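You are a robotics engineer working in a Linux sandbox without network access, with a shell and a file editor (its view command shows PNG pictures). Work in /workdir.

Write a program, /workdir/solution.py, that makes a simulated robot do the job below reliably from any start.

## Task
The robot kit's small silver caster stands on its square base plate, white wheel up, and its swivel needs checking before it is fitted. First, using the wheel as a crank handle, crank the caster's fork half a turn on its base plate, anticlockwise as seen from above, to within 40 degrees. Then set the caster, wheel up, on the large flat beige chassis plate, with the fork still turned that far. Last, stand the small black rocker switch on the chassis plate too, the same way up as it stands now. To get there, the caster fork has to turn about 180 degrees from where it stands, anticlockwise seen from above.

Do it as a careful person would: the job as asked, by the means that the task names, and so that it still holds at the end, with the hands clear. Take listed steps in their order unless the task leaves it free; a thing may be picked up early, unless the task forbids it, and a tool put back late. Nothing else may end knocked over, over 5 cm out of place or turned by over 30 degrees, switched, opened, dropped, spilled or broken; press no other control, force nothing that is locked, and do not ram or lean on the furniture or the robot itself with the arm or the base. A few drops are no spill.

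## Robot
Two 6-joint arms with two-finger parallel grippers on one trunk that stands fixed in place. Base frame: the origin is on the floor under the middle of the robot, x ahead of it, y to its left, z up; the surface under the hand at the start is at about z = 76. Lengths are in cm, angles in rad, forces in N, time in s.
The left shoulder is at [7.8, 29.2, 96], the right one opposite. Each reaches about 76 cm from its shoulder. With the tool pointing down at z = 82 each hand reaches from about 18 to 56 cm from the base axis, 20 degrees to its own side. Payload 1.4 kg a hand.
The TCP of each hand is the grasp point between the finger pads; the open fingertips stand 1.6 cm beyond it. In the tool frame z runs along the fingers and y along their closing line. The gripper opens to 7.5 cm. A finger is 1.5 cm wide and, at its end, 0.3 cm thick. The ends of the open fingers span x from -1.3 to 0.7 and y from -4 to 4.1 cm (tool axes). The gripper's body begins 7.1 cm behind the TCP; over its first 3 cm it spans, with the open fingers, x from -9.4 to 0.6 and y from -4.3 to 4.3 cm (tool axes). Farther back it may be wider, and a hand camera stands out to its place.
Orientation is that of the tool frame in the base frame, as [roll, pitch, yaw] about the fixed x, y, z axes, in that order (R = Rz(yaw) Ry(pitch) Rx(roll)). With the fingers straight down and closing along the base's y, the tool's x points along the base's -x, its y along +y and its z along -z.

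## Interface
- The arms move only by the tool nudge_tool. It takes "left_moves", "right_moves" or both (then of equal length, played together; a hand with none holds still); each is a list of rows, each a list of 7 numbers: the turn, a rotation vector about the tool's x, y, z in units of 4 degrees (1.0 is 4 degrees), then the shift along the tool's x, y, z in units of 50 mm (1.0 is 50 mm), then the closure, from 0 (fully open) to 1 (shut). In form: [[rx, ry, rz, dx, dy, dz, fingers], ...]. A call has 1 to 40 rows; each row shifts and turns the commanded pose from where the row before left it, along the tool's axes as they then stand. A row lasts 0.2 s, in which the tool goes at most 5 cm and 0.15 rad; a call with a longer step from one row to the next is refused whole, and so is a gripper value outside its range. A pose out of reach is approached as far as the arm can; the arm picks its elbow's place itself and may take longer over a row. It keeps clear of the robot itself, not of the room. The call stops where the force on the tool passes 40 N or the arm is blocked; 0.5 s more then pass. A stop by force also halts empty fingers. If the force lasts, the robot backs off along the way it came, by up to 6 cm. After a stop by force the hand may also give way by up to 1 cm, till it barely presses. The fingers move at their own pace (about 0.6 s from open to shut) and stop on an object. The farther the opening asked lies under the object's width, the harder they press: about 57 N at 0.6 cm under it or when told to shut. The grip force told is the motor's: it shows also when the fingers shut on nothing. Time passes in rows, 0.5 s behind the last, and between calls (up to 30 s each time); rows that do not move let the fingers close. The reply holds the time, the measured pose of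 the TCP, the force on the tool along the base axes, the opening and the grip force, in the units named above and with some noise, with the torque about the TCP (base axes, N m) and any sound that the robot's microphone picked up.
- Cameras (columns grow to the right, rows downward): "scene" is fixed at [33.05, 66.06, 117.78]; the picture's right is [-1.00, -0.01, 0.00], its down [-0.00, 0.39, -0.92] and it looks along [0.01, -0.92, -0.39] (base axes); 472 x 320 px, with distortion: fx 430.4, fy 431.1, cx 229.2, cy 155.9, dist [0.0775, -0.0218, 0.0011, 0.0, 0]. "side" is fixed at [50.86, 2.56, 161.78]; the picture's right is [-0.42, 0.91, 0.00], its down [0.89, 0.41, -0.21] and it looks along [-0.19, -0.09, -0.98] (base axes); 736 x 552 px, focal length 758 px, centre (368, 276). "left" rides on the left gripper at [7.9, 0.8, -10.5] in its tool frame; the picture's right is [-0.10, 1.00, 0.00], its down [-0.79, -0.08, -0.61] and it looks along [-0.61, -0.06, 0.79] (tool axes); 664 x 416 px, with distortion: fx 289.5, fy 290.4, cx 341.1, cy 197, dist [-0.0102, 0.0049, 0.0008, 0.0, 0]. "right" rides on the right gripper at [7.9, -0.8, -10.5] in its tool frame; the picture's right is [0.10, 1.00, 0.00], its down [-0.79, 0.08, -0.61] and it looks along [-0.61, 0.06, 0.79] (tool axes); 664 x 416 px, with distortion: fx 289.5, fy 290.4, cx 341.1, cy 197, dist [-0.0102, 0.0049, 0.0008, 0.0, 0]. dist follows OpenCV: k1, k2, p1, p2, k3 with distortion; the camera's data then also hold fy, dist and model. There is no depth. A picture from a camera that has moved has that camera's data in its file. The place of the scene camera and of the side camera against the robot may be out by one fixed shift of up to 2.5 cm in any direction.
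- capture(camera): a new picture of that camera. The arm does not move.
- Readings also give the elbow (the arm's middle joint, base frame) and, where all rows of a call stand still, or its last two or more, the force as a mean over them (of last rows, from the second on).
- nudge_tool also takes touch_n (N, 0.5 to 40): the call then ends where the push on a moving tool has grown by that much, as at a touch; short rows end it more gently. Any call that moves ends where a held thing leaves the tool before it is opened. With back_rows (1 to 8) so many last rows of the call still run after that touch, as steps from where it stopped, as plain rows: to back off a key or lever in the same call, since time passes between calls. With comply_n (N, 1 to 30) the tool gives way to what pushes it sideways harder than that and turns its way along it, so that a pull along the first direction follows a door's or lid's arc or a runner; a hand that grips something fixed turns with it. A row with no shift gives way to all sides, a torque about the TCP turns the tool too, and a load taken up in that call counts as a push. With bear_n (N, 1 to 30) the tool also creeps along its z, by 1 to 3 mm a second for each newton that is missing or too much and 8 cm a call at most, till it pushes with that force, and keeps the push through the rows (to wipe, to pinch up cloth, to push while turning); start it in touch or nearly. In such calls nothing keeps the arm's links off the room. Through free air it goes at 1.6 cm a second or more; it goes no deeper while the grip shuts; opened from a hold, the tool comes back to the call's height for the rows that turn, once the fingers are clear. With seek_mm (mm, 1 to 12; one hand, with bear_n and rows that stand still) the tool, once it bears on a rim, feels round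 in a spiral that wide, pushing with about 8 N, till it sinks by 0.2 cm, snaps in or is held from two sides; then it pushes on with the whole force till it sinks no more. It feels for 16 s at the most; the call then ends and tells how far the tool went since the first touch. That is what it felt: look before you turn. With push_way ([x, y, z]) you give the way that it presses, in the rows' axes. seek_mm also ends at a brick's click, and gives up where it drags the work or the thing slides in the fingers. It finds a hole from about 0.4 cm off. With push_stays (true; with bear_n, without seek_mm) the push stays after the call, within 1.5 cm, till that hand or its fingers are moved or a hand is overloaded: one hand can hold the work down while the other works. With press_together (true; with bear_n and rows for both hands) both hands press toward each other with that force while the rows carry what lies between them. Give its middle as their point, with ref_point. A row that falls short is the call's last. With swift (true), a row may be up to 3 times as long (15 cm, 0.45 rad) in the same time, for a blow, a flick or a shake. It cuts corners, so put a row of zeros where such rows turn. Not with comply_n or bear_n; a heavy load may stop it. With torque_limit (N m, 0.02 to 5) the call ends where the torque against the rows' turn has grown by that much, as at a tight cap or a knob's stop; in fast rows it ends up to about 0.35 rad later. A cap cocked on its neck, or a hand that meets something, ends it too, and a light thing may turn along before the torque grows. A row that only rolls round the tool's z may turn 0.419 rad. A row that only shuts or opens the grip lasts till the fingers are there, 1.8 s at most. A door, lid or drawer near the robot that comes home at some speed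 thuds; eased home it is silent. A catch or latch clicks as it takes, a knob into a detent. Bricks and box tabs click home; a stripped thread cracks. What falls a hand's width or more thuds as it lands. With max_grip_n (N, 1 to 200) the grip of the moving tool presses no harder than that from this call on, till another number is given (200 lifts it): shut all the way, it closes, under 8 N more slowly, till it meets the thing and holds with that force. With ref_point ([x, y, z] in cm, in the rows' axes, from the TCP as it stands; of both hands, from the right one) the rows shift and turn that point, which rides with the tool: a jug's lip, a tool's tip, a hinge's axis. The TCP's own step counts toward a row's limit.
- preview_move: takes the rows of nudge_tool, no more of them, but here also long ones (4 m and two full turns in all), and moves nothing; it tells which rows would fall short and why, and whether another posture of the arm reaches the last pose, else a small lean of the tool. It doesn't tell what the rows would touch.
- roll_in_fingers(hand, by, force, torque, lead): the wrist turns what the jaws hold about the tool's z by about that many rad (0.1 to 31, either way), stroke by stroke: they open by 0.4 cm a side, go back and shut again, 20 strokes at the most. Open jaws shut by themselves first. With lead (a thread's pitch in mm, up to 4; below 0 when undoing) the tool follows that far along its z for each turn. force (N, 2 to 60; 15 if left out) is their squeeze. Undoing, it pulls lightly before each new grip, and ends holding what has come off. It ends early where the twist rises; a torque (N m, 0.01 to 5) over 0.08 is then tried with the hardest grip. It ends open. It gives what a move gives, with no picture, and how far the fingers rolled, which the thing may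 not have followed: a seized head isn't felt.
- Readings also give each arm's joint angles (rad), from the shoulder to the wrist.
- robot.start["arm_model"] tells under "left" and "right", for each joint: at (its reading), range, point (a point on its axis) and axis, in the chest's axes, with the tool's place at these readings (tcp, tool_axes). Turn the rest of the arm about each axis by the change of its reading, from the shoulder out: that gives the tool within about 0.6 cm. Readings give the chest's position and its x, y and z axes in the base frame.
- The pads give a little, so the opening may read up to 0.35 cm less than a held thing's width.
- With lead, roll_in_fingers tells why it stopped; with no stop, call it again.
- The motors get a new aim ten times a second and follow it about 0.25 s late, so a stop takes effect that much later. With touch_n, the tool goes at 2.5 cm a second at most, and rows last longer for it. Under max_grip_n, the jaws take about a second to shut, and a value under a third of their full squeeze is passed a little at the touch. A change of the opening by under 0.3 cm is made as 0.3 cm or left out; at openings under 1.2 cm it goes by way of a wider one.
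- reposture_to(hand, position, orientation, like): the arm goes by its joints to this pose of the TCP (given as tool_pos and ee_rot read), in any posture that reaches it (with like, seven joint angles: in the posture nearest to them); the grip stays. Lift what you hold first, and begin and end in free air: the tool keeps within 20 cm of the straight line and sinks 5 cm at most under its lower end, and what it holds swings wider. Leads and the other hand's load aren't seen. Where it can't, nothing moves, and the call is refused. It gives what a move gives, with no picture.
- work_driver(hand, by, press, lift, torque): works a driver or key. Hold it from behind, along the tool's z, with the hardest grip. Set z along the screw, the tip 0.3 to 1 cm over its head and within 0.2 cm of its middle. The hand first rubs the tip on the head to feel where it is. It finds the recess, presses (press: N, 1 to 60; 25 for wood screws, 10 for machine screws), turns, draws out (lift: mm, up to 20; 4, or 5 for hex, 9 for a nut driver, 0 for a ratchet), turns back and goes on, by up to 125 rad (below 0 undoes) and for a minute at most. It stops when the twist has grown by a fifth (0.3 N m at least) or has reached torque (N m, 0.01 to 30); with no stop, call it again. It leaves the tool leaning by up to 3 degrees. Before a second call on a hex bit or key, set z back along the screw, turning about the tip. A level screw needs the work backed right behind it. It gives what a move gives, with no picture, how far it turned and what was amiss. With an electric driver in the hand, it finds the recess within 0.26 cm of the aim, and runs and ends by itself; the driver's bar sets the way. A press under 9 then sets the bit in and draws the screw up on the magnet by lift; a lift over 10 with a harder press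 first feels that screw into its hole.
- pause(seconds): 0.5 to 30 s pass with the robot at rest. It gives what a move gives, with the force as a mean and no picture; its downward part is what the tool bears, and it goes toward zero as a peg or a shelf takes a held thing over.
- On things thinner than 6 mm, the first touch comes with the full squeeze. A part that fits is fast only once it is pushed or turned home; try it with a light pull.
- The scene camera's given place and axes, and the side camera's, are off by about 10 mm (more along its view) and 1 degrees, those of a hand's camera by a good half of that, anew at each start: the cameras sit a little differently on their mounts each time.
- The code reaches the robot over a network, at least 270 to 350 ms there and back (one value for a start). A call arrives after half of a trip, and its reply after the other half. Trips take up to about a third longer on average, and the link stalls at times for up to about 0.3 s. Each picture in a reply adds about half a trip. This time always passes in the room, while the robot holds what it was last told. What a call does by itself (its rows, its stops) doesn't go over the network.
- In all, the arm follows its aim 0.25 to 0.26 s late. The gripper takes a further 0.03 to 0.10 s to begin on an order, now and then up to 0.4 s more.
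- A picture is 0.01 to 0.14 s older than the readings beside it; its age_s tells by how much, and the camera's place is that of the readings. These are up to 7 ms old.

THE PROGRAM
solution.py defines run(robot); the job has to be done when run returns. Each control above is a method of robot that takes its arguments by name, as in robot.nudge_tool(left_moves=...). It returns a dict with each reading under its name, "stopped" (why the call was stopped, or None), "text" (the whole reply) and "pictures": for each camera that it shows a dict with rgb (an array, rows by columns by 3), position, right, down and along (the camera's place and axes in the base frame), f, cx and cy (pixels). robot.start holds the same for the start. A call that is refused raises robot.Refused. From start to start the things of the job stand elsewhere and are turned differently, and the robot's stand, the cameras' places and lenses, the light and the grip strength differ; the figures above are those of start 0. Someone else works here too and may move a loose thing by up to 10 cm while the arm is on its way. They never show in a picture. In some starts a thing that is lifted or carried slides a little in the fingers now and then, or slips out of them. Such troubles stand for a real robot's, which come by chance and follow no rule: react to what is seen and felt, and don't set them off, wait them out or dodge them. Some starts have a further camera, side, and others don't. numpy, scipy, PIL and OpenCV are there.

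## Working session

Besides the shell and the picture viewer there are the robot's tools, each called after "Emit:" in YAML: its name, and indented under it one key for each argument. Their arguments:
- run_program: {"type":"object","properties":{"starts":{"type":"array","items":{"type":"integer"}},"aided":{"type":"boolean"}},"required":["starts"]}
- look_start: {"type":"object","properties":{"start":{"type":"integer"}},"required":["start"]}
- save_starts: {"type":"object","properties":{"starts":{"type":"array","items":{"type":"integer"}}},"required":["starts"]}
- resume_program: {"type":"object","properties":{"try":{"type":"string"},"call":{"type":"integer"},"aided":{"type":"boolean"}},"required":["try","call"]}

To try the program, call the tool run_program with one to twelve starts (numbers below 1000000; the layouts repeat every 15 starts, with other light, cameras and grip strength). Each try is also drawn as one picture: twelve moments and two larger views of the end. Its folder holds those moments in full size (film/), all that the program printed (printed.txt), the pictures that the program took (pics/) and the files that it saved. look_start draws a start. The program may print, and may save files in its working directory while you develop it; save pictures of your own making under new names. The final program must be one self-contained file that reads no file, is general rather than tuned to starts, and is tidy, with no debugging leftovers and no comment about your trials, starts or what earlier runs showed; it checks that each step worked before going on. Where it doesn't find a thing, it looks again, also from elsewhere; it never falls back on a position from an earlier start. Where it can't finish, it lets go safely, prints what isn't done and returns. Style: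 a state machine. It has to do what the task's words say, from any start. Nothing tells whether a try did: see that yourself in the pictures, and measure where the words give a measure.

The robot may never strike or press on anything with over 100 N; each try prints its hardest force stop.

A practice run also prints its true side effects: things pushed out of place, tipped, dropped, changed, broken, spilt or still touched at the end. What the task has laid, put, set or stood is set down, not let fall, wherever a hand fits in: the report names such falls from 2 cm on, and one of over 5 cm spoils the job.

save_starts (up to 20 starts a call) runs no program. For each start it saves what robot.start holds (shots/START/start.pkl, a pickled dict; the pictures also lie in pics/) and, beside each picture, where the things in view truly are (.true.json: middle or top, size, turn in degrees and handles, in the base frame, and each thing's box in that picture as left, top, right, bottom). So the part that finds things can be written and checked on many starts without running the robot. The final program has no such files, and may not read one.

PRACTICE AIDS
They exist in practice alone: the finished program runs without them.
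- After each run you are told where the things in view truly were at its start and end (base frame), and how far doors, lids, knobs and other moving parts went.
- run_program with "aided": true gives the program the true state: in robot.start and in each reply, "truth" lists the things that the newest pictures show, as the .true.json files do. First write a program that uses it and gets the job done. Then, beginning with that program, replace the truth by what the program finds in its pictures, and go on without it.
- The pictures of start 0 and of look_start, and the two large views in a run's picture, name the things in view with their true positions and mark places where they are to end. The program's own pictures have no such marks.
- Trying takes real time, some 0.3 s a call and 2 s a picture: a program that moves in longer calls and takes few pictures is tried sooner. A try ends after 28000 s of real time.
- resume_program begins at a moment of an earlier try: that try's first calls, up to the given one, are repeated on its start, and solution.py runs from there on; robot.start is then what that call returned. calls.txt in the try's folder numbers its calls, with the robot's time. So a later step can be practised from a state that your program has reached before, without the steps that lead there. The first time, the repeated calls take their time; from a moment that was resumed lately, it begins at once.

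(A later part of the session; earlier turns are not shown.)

Emit:
run_program:
  starts: [521,523,524]

```text
start 521: the program ran to its end; ended at 402 s after 230 calls; force stops 0; side effects: none; picture: runs/040_start521/film.png
truly, at the start (base frame, cm): caster fork middle [37.0, 11.8, 76.7], turned to -0.0 degrees (shut 0.0, open 360.0); caster middle [37.1, 11.9, 76.1], turned 168.0 degrees; chassis plate middle [45.4, -20.3, 76.1], turned 178.0 degrees; rocker switch middle [35.9, -5.2, 76.7], turned 65.0 degrees; rocker middle [35.9, -5.2, 77.5], turned to 11.0 degrees (shut 11.0, open -11.0); caster wheel middle [36.4, 10.6, 78.0], turned to 0.0 degrees (shut 0.0, open 360.0); wire offcut middle [63.8, -13.2, 77.5], turned -104.0 degrees; wire offcut middle [65.0, -13.5, 77.5], turned -92.0 degrees; steel parts dish middle [65.0, -13.5, 78.1], turned -90.0 degrees; wire offcut middle [66.2, -13.8, 77.5], turned -80.0 degrees; sprung contact middle [65.0, 11.2, 78.9], slid to 0.0 (shut 0.0, open 0.3); test key middle [65.6, 5.6, 78.3], slid to -0.0 (shut 0.0, open 0.3); cross screwdriver middle [70.0, -0.5, 77.5], turned -4.0 degrees; battery clip middle [64.0, 26.2, 76.3], turned -95.0 degrees; battery lead middle [63.6, 29.8, 76.2]; cell tester middle [67.5, 8.2, 77.6], turned -90.0 degrees
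truly, at the end (base frame, cm): caster fork middle [48.0, -20.2, 77.0], turned to 180.7 degrees (shut 0.0, open 360.0); caster middle [47.9, -20.3, 76.4], turned 160.0 degrees; chassis plate middle [45.4, -20.3, 76.1], turned 178.0 degrees; rocker switch middle [40.2, -20.2, 77.0], turned 66.0 degrees; rocker middle [40.2, -20.2, 77.8], turned to 11.0 degrees (shut 11.0, open -11.0); pliers middle [46.8, -56.8, 76.8], turned -20.0 degrees; caster wheel middle [48.8, -19.1, 78.3], turned to 61.6 degrees (shut 0.0, open 360.0); sponge middle [41.0, -71.0, 77.6]; battery lead middle [63.6, 29.8, 76.2]; solder reel middle [67.2, -42.6, 77.3], turned -90.0 degrees; battery clip middle [64.0, 26.2, 76.3], turned -95.0 degrees; soldering tile middle [66.5, -31.5, 76.3], turned -88.0 degrees; servo plug middle [68.8, 30.8, 76.1], turned -80.0 degrees; kitchen scale tare button middle [50.4, -75.5, 77.9], slid to -0.0 (shut 0.0, open 0.2); ribbon end middle [67.8, 23.7, 76.3], turned to -0.0 degrees (shut 0.0, open 75.0); kitchen scale middle [59.0, -70.0, 76.9], turned -90.0 degrees
truly, parts that move: caster fork turns from 0 (shut) to 360 (open) degrees: -0 at the start, -0 to 186.5 on the way, 180.7 at the end; rocker turns from 11 (shut) to -11 (open) degrees: 11 at the start, 11 to 11 on the way, 11 at the end; caster wheel turns from 0 (shut) to 360 (open) degrees: 0 at the start, 0 to 258.2 on the way, 61.6 at the end; sprung contact slides from 0 (shut) to 3 (open) mm: 0 at the start, 0 to 0 on the way, 0 at the end; test key slides from 0 (shut) to 3 (open) mm: -0 at the start, -0 to -0 on the way, -0 at the end; ribbon end turns from 0 (shut) to 75 (open) degrees: -0 at the start, -0 to -0 on the way, -0 at the end; ribbon end turns from 0 (shut) to 75 (open) degrees: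 -0 at the start, -0 to -0 on the way, -0 at the end; ribbon span turns from 0 (shut) to 75 (open) degrees: -0.8 at the start, -0.8 to -0.8 on the way, -0.8 at the end
SURVEY
INSPECT
CRANK
  the fork has turned 0 degrees
INSPECT
CRANK
  the fork has turned 57 degrees
INSPECT
CRANK
  the fork has turned 114 degrees
INSPECT
CRANK
  the fork has turned 145 degrees
INSPECT
CARRY_CASTER
INSPECT
CARRY_SWITCH
INSPECT
CHECK
INSPECT
INSPECT
Done: the fork is turned by 179 degrees; both parts stand on the plate.

start 523: the program ran to its end; ended at 425 s after 258 calls; force stops 0; side effects: none; picture: runs/040_start523/film.png
truly, at the start (base frame, cm): caster fork middle [53.1, 16.7, 76.7], turned to -0.0 degrees (shut 0.0, open 360.0); caster middle [53.0, 16.8, 76.1], turned -120.0 degrees; chassis plate middle [50.4, -11.3, 76.1], turned -72.0 degrees; rocker switch middle [42.0, 9.4, 76.7], turned 7.0 degrees; rocker middle [42.0, 9.4, 77.5], turned to 11.0 degrees (shut 11.0, open -11.0); caster wheel middle [54.0, 15.7, 78.0], turned to 0.0 degrees (shut 0.0, open 360.0); battery clip middle [69.0, 26.2, 76.3], turned -95.0 degrees; sprung contact middle [70.0, 11.2, 78.9], slid to 0.0 (shut 0.0, open 0.3); battery lead middle [68.6, 29.8, 76.2]; wire offcut middle [70.0, -13.5, 77.5], turned -92.0 degrees; steel parts dish middle [70.0, -13.5, 78.1], turned -90.0 degrees; test key middle [70.6, 5.6, 78.3], slid to -0.0 (shut 0.0, open 0.3); ribbon end middle [72.7, 22.2, 76.3], turned to -0.0 degrees (shut 0.0, open 75.0); wire offcut middle [71.2, -13.8, 77.5], turned -80.0 degrees; ribbon end middle [72.8, 23.7, 76.3], turned to -0.0 degrees (shut 0.0, open 75.0); cell tester middle [72.5, 8.2, 77.6], turned -90.0 degrees
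truly, at the end (base frame, cm): caster fork middle [49.5, -7.8, 77.0], turned to 177.3 degrees (shut 0.0, open 360.0); caster middle [49.6, -7.9, 76.4], turned -110.0 degrees; chassis plate middle [50.4, -11.3, 76.1], turned -72.0 degrees; rocker switch middle [52.4, -17.0, 77.0], turned -25.0 degrees; pliers middle [51.8, -56.7, 76.8], turned -20.0 degrees; rocker middle [52.4, -17.0, 77.8], turned to 11.0 degrees (shut 11.0, open -11.0); sponge middle [46.0, -71.0, 77.6]; caster wheel middle [48.5, -7.0, 78.4], turned to -15.3 degrees (shut 0.0, open 360.0); battery lead middle [68.6, 29.8, 76.2]; AA battery middle [70.3, 41.2, 76.7], turned 0.0 degrees; AA battery middle [70.3, 42.7, 76.7], turned 0.0 degrees; AA battery middle [70.3, 44.1, 76.7], turned 0.0 degrees; 9 volt battery middle [70.7, 37.3, 76.8], turned -90.0 degrees; AA battery middle [70.3, 45.5, 76.7], turned 0.0 degrees; red lead middle [69.7, 50.8, 77.1]; battery clip middle [69.0, 26.2, 76.3], turned -95.0 degrees
truly, parts that move: caster fork turns from 0 (shut) to 360 (open) degrees: -0 at the start, -0.6 to 180.5 on the way, 177.3 at the end; rocker turns from 11 (shut) to -11 (open) degrees: 11 at the start, 11 to 11 on the way, 11 at the end; caster wheel turns from 0 (shut) to 360 (open) degrees: 0 at the start, -104.6 to 29.7 on the way, -15.3 at the end; sprung contact slides from 0 (shut) to 3 (open) mm: 0 at the start, 0 to 0 on the way, 0 at the end; test key slides from 0 (shut) to 3 (open) mm: -0 at the start, -0 to -0 on the way, -0 at the end; ribbon end turns from 0 (shut) to 75 (open) degrees: -0 at the start, -0 to -0 on the way, -0 at the end; ribbon end turns from 0 (shut) to 75 (open) degrees: -0 at the start, -0 to -0 on the way, -0 at the end; ribbon span turns from 0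 (shut) to 75 (open) degrees: -0.8 at the start, -0.8 to -0.8 on the way, -0.8 at the end
SURVEY
INSPECT
CRANK
  the fork has turned 0 degrees
INSPECT
CRANK
  the fork has turned 49 degrees
INSPECT
CRANK
  the fork has turned 86 degrees
INSPECT
CRANK
  the fork has turned 124 degrees
INSPECT
CARRY_CASTER
INSPECT
CARRY_SWITCH
INSPECT
CHECK
INSPECT
INSPECT
Done: the fork is turned by 177 degrees; both parts stand on the plate.

start 524: the program ran to its end; ended at 417 s after 238 calls; force stops 0; side effects: none; picture: runs/040_start524/film.png
truly, at the start (base frame, cm): caster fork middle [50.5, 17.8, 76.7], turned to -0.0 degrees (shut 0.0, open 360.0); caster middle [50.5, 17.9, 76.1], turned -171.0 degrees; chassis plate middle [53.7, -14.2, 76.1], turned -24.0 degrees; rocker switch middle [51.4, 4.3, 76.7], turned -173.0 degrees; rocker middle [51.4, 4.3, 77.5], turned to 11.0 degrees (shut 11.0, open -11.0); caster wheel middle [50.3, 16.4, 78.0], turned to 0.0 degrees (shut 0.0, open 360.0)
truly, at the end (base frame, cm): caster fork middle [51.2, -14.0, 77.0], turned to 160.2 degrees (shut 0.0, open 360.0); caster middle [51.3, -14.0, 76.4], turned -97.0 degrees; chassis plate middle [53.7, -14.2, 76.1], turned -24.0 degrees; rocker switch middle [59.7, -16.5, 77.0], turned 172.0 degrees; pliers middle [56.8, -46.7, 76.8], turned -20.0 degrees; sponge middle [51.0, -61.0, 77.6]; caster wheel middle [50.2, -13.0, 78.4], turned to 266.5 degrees (shut 0.0, open 360.0); rocker middle [59.7, -16.5, 77.8], turned to 11.0 degrees (shut 11.0, open -11.0); kitchen scale tare button middle [60.4, -65.5, 77.9], slid to -0.0 (shut 0.0, open 0.2)
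truly, parts that move: caster fork turns from 0 (shut) to 360 (open) degrees: -0 at the start, -0.2 to 179.4 on the way, 160.2 at the end; rocker turns from 11 (shut) to -11 (open) degrees: 11 at the start, 11 to 11 on the way, 11 at the end; caster wheel turns from 0 (shut) to 360 (open) degrees: 0 at the start, -77.3 to 270.3 on the way, 266.5 at the end; sprung contact slides from 0 (shut) to 3 (open) mm: 0 at the start, 0 to 0 on the way, 0 at the end; test key slides from 0 (shut) to 3 (open) mm: -0 at the start, -0 to -0 on the way, -0 at the end; ribbon end turns from 0 (shut) to 75 (open) degrees: -0 at the start, -0 to -0 on the way, -0 at the end; ribbon end turns from 0 (shut) to 75 (open) degrees: -0 at the start, -0 to -0 on the way, -0 at the end; ribbon end turns from 0 (shut) to 75 (open) degrees: -0 at the start, -0 to -0 on the way, -0 at the end
SURVEY
INSPECT
CRANK
  the fork has turned 0 degrees
INSPECT
CRANK
  the fork has turned 60 degrees
INSPECT
CRANK
  the fork has turned 107 degrees
INSPECT
CRANK
  the fork has turned 139 degrees
INSPECT
CARRY_CASTER
INSPECT
CARRY_SWITCH
INSPECT
CHECK
INSPECT
INSPECT
Done: the fork is turned by 160 degrees; both parts stand on the plate.
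```

```bash
cd /workdir && ls runs | tail -20; ls runs/* | tail -30
```

```text
036_start462
037_start462
038_start211
038_start214
038_start217
039_start510
039_start511
039_start512
039_start513
039_start514
039_start515
039_start516
039_start517
039_start518
039_start519
039_start520
039_start522
040_start521
040_start523
040_start524
calls.txt
film
film.png
pics
printed.txt
solution.py

runs/040_start521:
calls.txt
film
film.png
pics
printed.txt
solution.py

runs/040_start523:
calls.txt
film
film.png
pics
printed.txt
solution.py

runs/040_start524:
calls.txt
film
film.png
pics
printed.txt
solution.py
```

View /workdir/runs/040_start524/film.png

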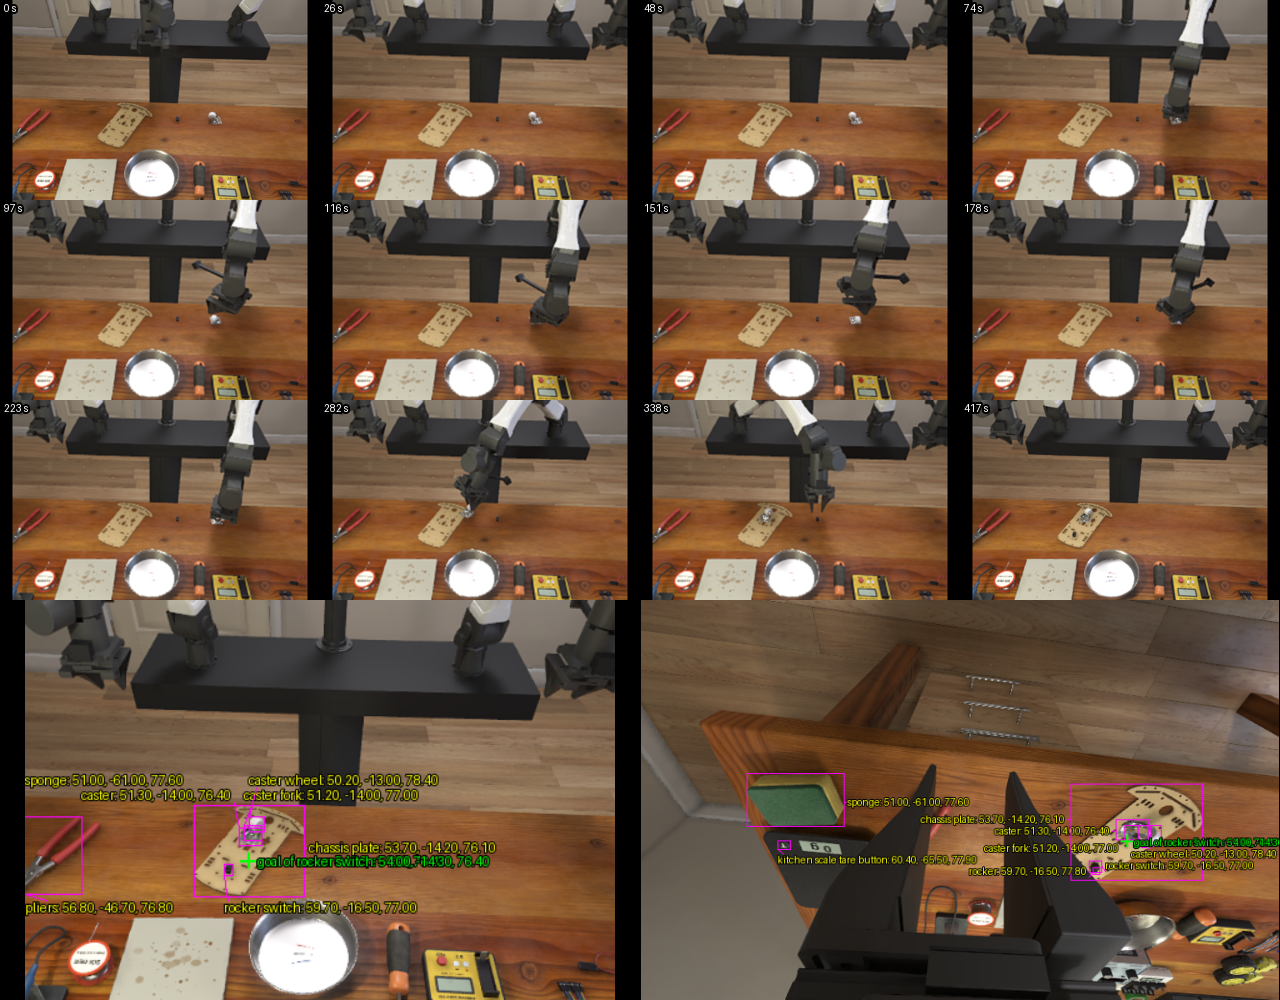

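```bash
cd /workdir && for s in 516 518 522; do echo "== $s"; cat runs/039_start$s/printed.txt; done; for d in runs/039_* runs/040_*; do echo -n "$d: "; md5sum < $d/solution.py | cut -c1-8; grep -v -E '^(SURVEY|INSPECT|CRANK|CARRY_CASTER|CARRY_SWITCH|CHECK)$|the fork has turned' $d/printed.txt; done
```

```text
== 516
SURVEY
INSPECT
MAKE_ROOM
INSPECT
CRANK
  the fork has turned -2 degrees
INSPECT
CRANK
  the fork has turned 49 degrees
INSPECT
CRANK
  the fork has turned 98 degrees
INSPECT
CRANK
  the fork has turned 146 degrees
INSPECT
CARRY_CASTER
  setback: the caster is not where it was
SURVEY
INSPECT
CARRY_CASTER
INSPECT
CARRY_SWITCH
INSPECT
CHECK
INSPECT
INSPECT
Done: the fork is turned by 183 degrees; both parts stand on the plate.
== 518
SURVEY
INSPECT
CRANK
  the fork has turned 0 degrees
INSPECT
CRANK
  the fork has turned 50 degrees
INSPECT
CRANK
  the fork has turned 99 degrees
INSPECT
CRANK
  the fork has turned 140 degrees
INSPECT
CARRY_CASTER
  setback: the caster has been moved
INSPECT
CARRY_CASTER
  setback: the right arm has lost what it held
INSPECT
CARRY_CASTER
INSPECT
CARRY_SWITCH
INSPECT
CHECK
INSPECT
INSPECT
Done: the fork is turned by 197 degrees; both parts stand on the plate.
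== 522
SURVEY
INSPECT
MAKE_ROOM
  setback: the left arm has lost what it held
INSPECT
MAKE_ROOM
INSPECT
CRANK
  the fork has turned -4 degrees
INSPECT
CRANK
  the fork has turned 53 degrees
INSPECT
CRANK
  the fork has turned 121 degrees
INSPECT
CARRY_CASTER
INSPECT
CARRY_SWITCH
INSPECT
CHECK
INSPECT
INSPECT
Done: the fork is turned by 178 degrees; both parts stand on the plate.
runs/039_start510: 0535c635
Done: the fork is turned by 174 degrees; both parts stand on the plate.
runs/039_start511: 0535c635
Done: the fork is turned by 173 degrees; both parts stand on the plate.
runs/039_start512: 0535c635
MAKE_ROOM
Done: the fork is turned by 181 degrees; both parts stand on the plate.
runs/039_start513: 0535c635
MAKE_ROOM
Done: the fork is turned by 176 degrees; both parts stand on the plate.
runs/039_start514: 0535c635
Done: the fork is turned by 190 degrees; both parts stand on the plate.
runs/039_start515: 0535c635
MAKE_ROOM
Done: the fork is turned by 178 degrees; both parts stand on the plate.
runs/039_start516: 0535c635
MAKE_ROOM
  setback: the caster is not where it was
Done: the fork is turned by 183 degrees; both parts stand on the plate.
runs/039_start517: 0535c635
MAKE_ROOM
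Done: the fork is turned by 179 degrees; both parts stand on the plate.
runs/039_start518: 0535c635
  setback: the caster has been moved
  setback: the right arm has lost what it held
Done: the fork is turned by 197 degrees; both parts stand on the plate.
runs/039_start519: 0535c635
MAKE_ROOM
Done: the fork is turned by 185 degrees; both parts stand on the plate.
runs/039_start520: 0535c635
Done: the fork is turned by 186 degrees; both parts stand on the plate.
runs/039_start522: 0535c635
MAKE_ROOM
  setback: the left arm has lost what it held
MAKE_ROOM
Done: the fork is turned by 178 degrees; both parts stand on the plate.
runs/040_start521: 0535c635
Done: the fork is turned by 179 degrees; both parts stand on the plate.
runs/040_start523: 0535c635
Done: the fork is turned by 177 degrees; both parts stand on the plate.
runs/040_start524: 0535c635
Done: the fork is turned by 160 degrees; both parts stand on the plate.
```

```bash
cd /workdir && grep -n "MAKE_ROOM\|def make_room" solution.py; sed -n "$(grep -n 'def make_room' solution.py | cut -d: -f1),+32p" solution.py; grep -nE "open\(|np\.load|pickle|imread|truth|imwrite|\.save\(" solution.py; md5sum solution.py
```

```text
950:    MAKE_ROOM = auto()
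979:                 State.MAKE_ROOM: self.make_room,
1007:            return State.CRANK if in_reach and not crowded else State.MAKE_ROOM
1225:    def make_room(self):
    def make_room(self):
        """Set the caster where the hand has the reach and the room to crank it all the way round."""
        planner, (spots, costs) = self.planner("caster"), self.bench_spots("caster")
        costs = costs + planner.pick_costs(TREAD_GRIPS, spots).max(axis=1, keepdims=True)
        self.carry(planner.carry(CARRY_GRIPS[CASTER], spots, costs))

    def raise_switch(self):
        """Stand the toppled switch up on the bench, or first lay it so that a hand can do that."""
        planner, (spots, costs) = self.planner("switch"), self.bench_spots("switch")
        shape = planner.thing.shape
        onward = planner.pick_costs(RAISING_GRIPS[shape], spots)
        plans = (planner.carry(RAISING_GRIPS[shape], spots, costs),
                 planner.carry(CARRY_GRIPS[shape], spots, RELAY_COST + costs + onward))
        self.carry(min(plans, key=lambda plan: plan.cost))

    def carry_to_plate(self, name):
        """Carry a thing to the plate, or to a place from where the other hand can take it there."""
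        planner, (spots, costs) = self.planner(name), self.bench_spots(name)
        grips = CARRY_GRIPS[planner.thing.shape]
        alongs, goal_costs = map(np.array, zip(*PLATE_SPOTS[planner.thing.shape].items()))
        goals = np.array([self.plate_spot(along) for along in alongs])
        goal_costs[np.linalg.norm(goals - planner.other.pos, axis=-1) < APART - 0.5] = np.inf
        direct = planner.carry(grips, goals, goal_costs[:, None])
        if direct.cost > RELAY_COST:
            onward = planner.pick_costs(grips, spots, goals, goal_costs)
            relay = planner.carry(grips, spots, RELAY_COST + costs + onward)
            if relay.cost <= direct.cost:
                self.carry(relay)
                return
        self.carry(direct, alongs[direct.index])

    def carry(self, plan, along=None):
        """Take a thing to a spot. If that lies along the plate, it follows the plate as seen on arrival."""
681:    def open(self, gap):
1052:            arm.open(4.5 if arm.mount is None else 0.5)
1129:                arm.open(4.5)
1166:        arm.open(grip.opening)
1193:        arm.open(min(arm.gap + 2.6, FULL_GAP))
1210:        arm.open(grip.width + 0.6)
0535c635f188d7546c34c24e0e1a77c5  solution.py
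```

View /workdir/runs/039_start522/film.png

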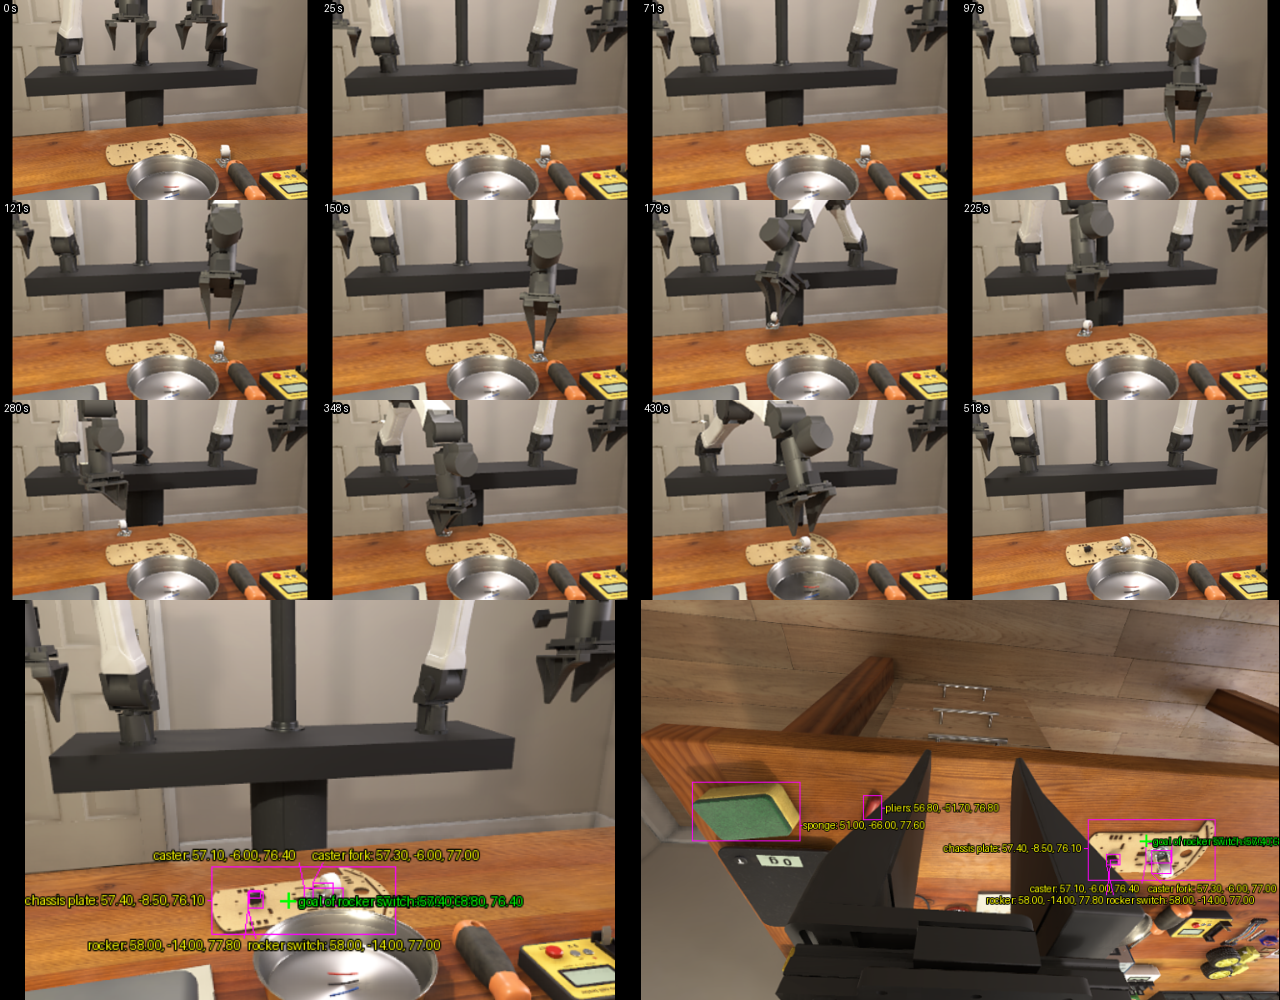

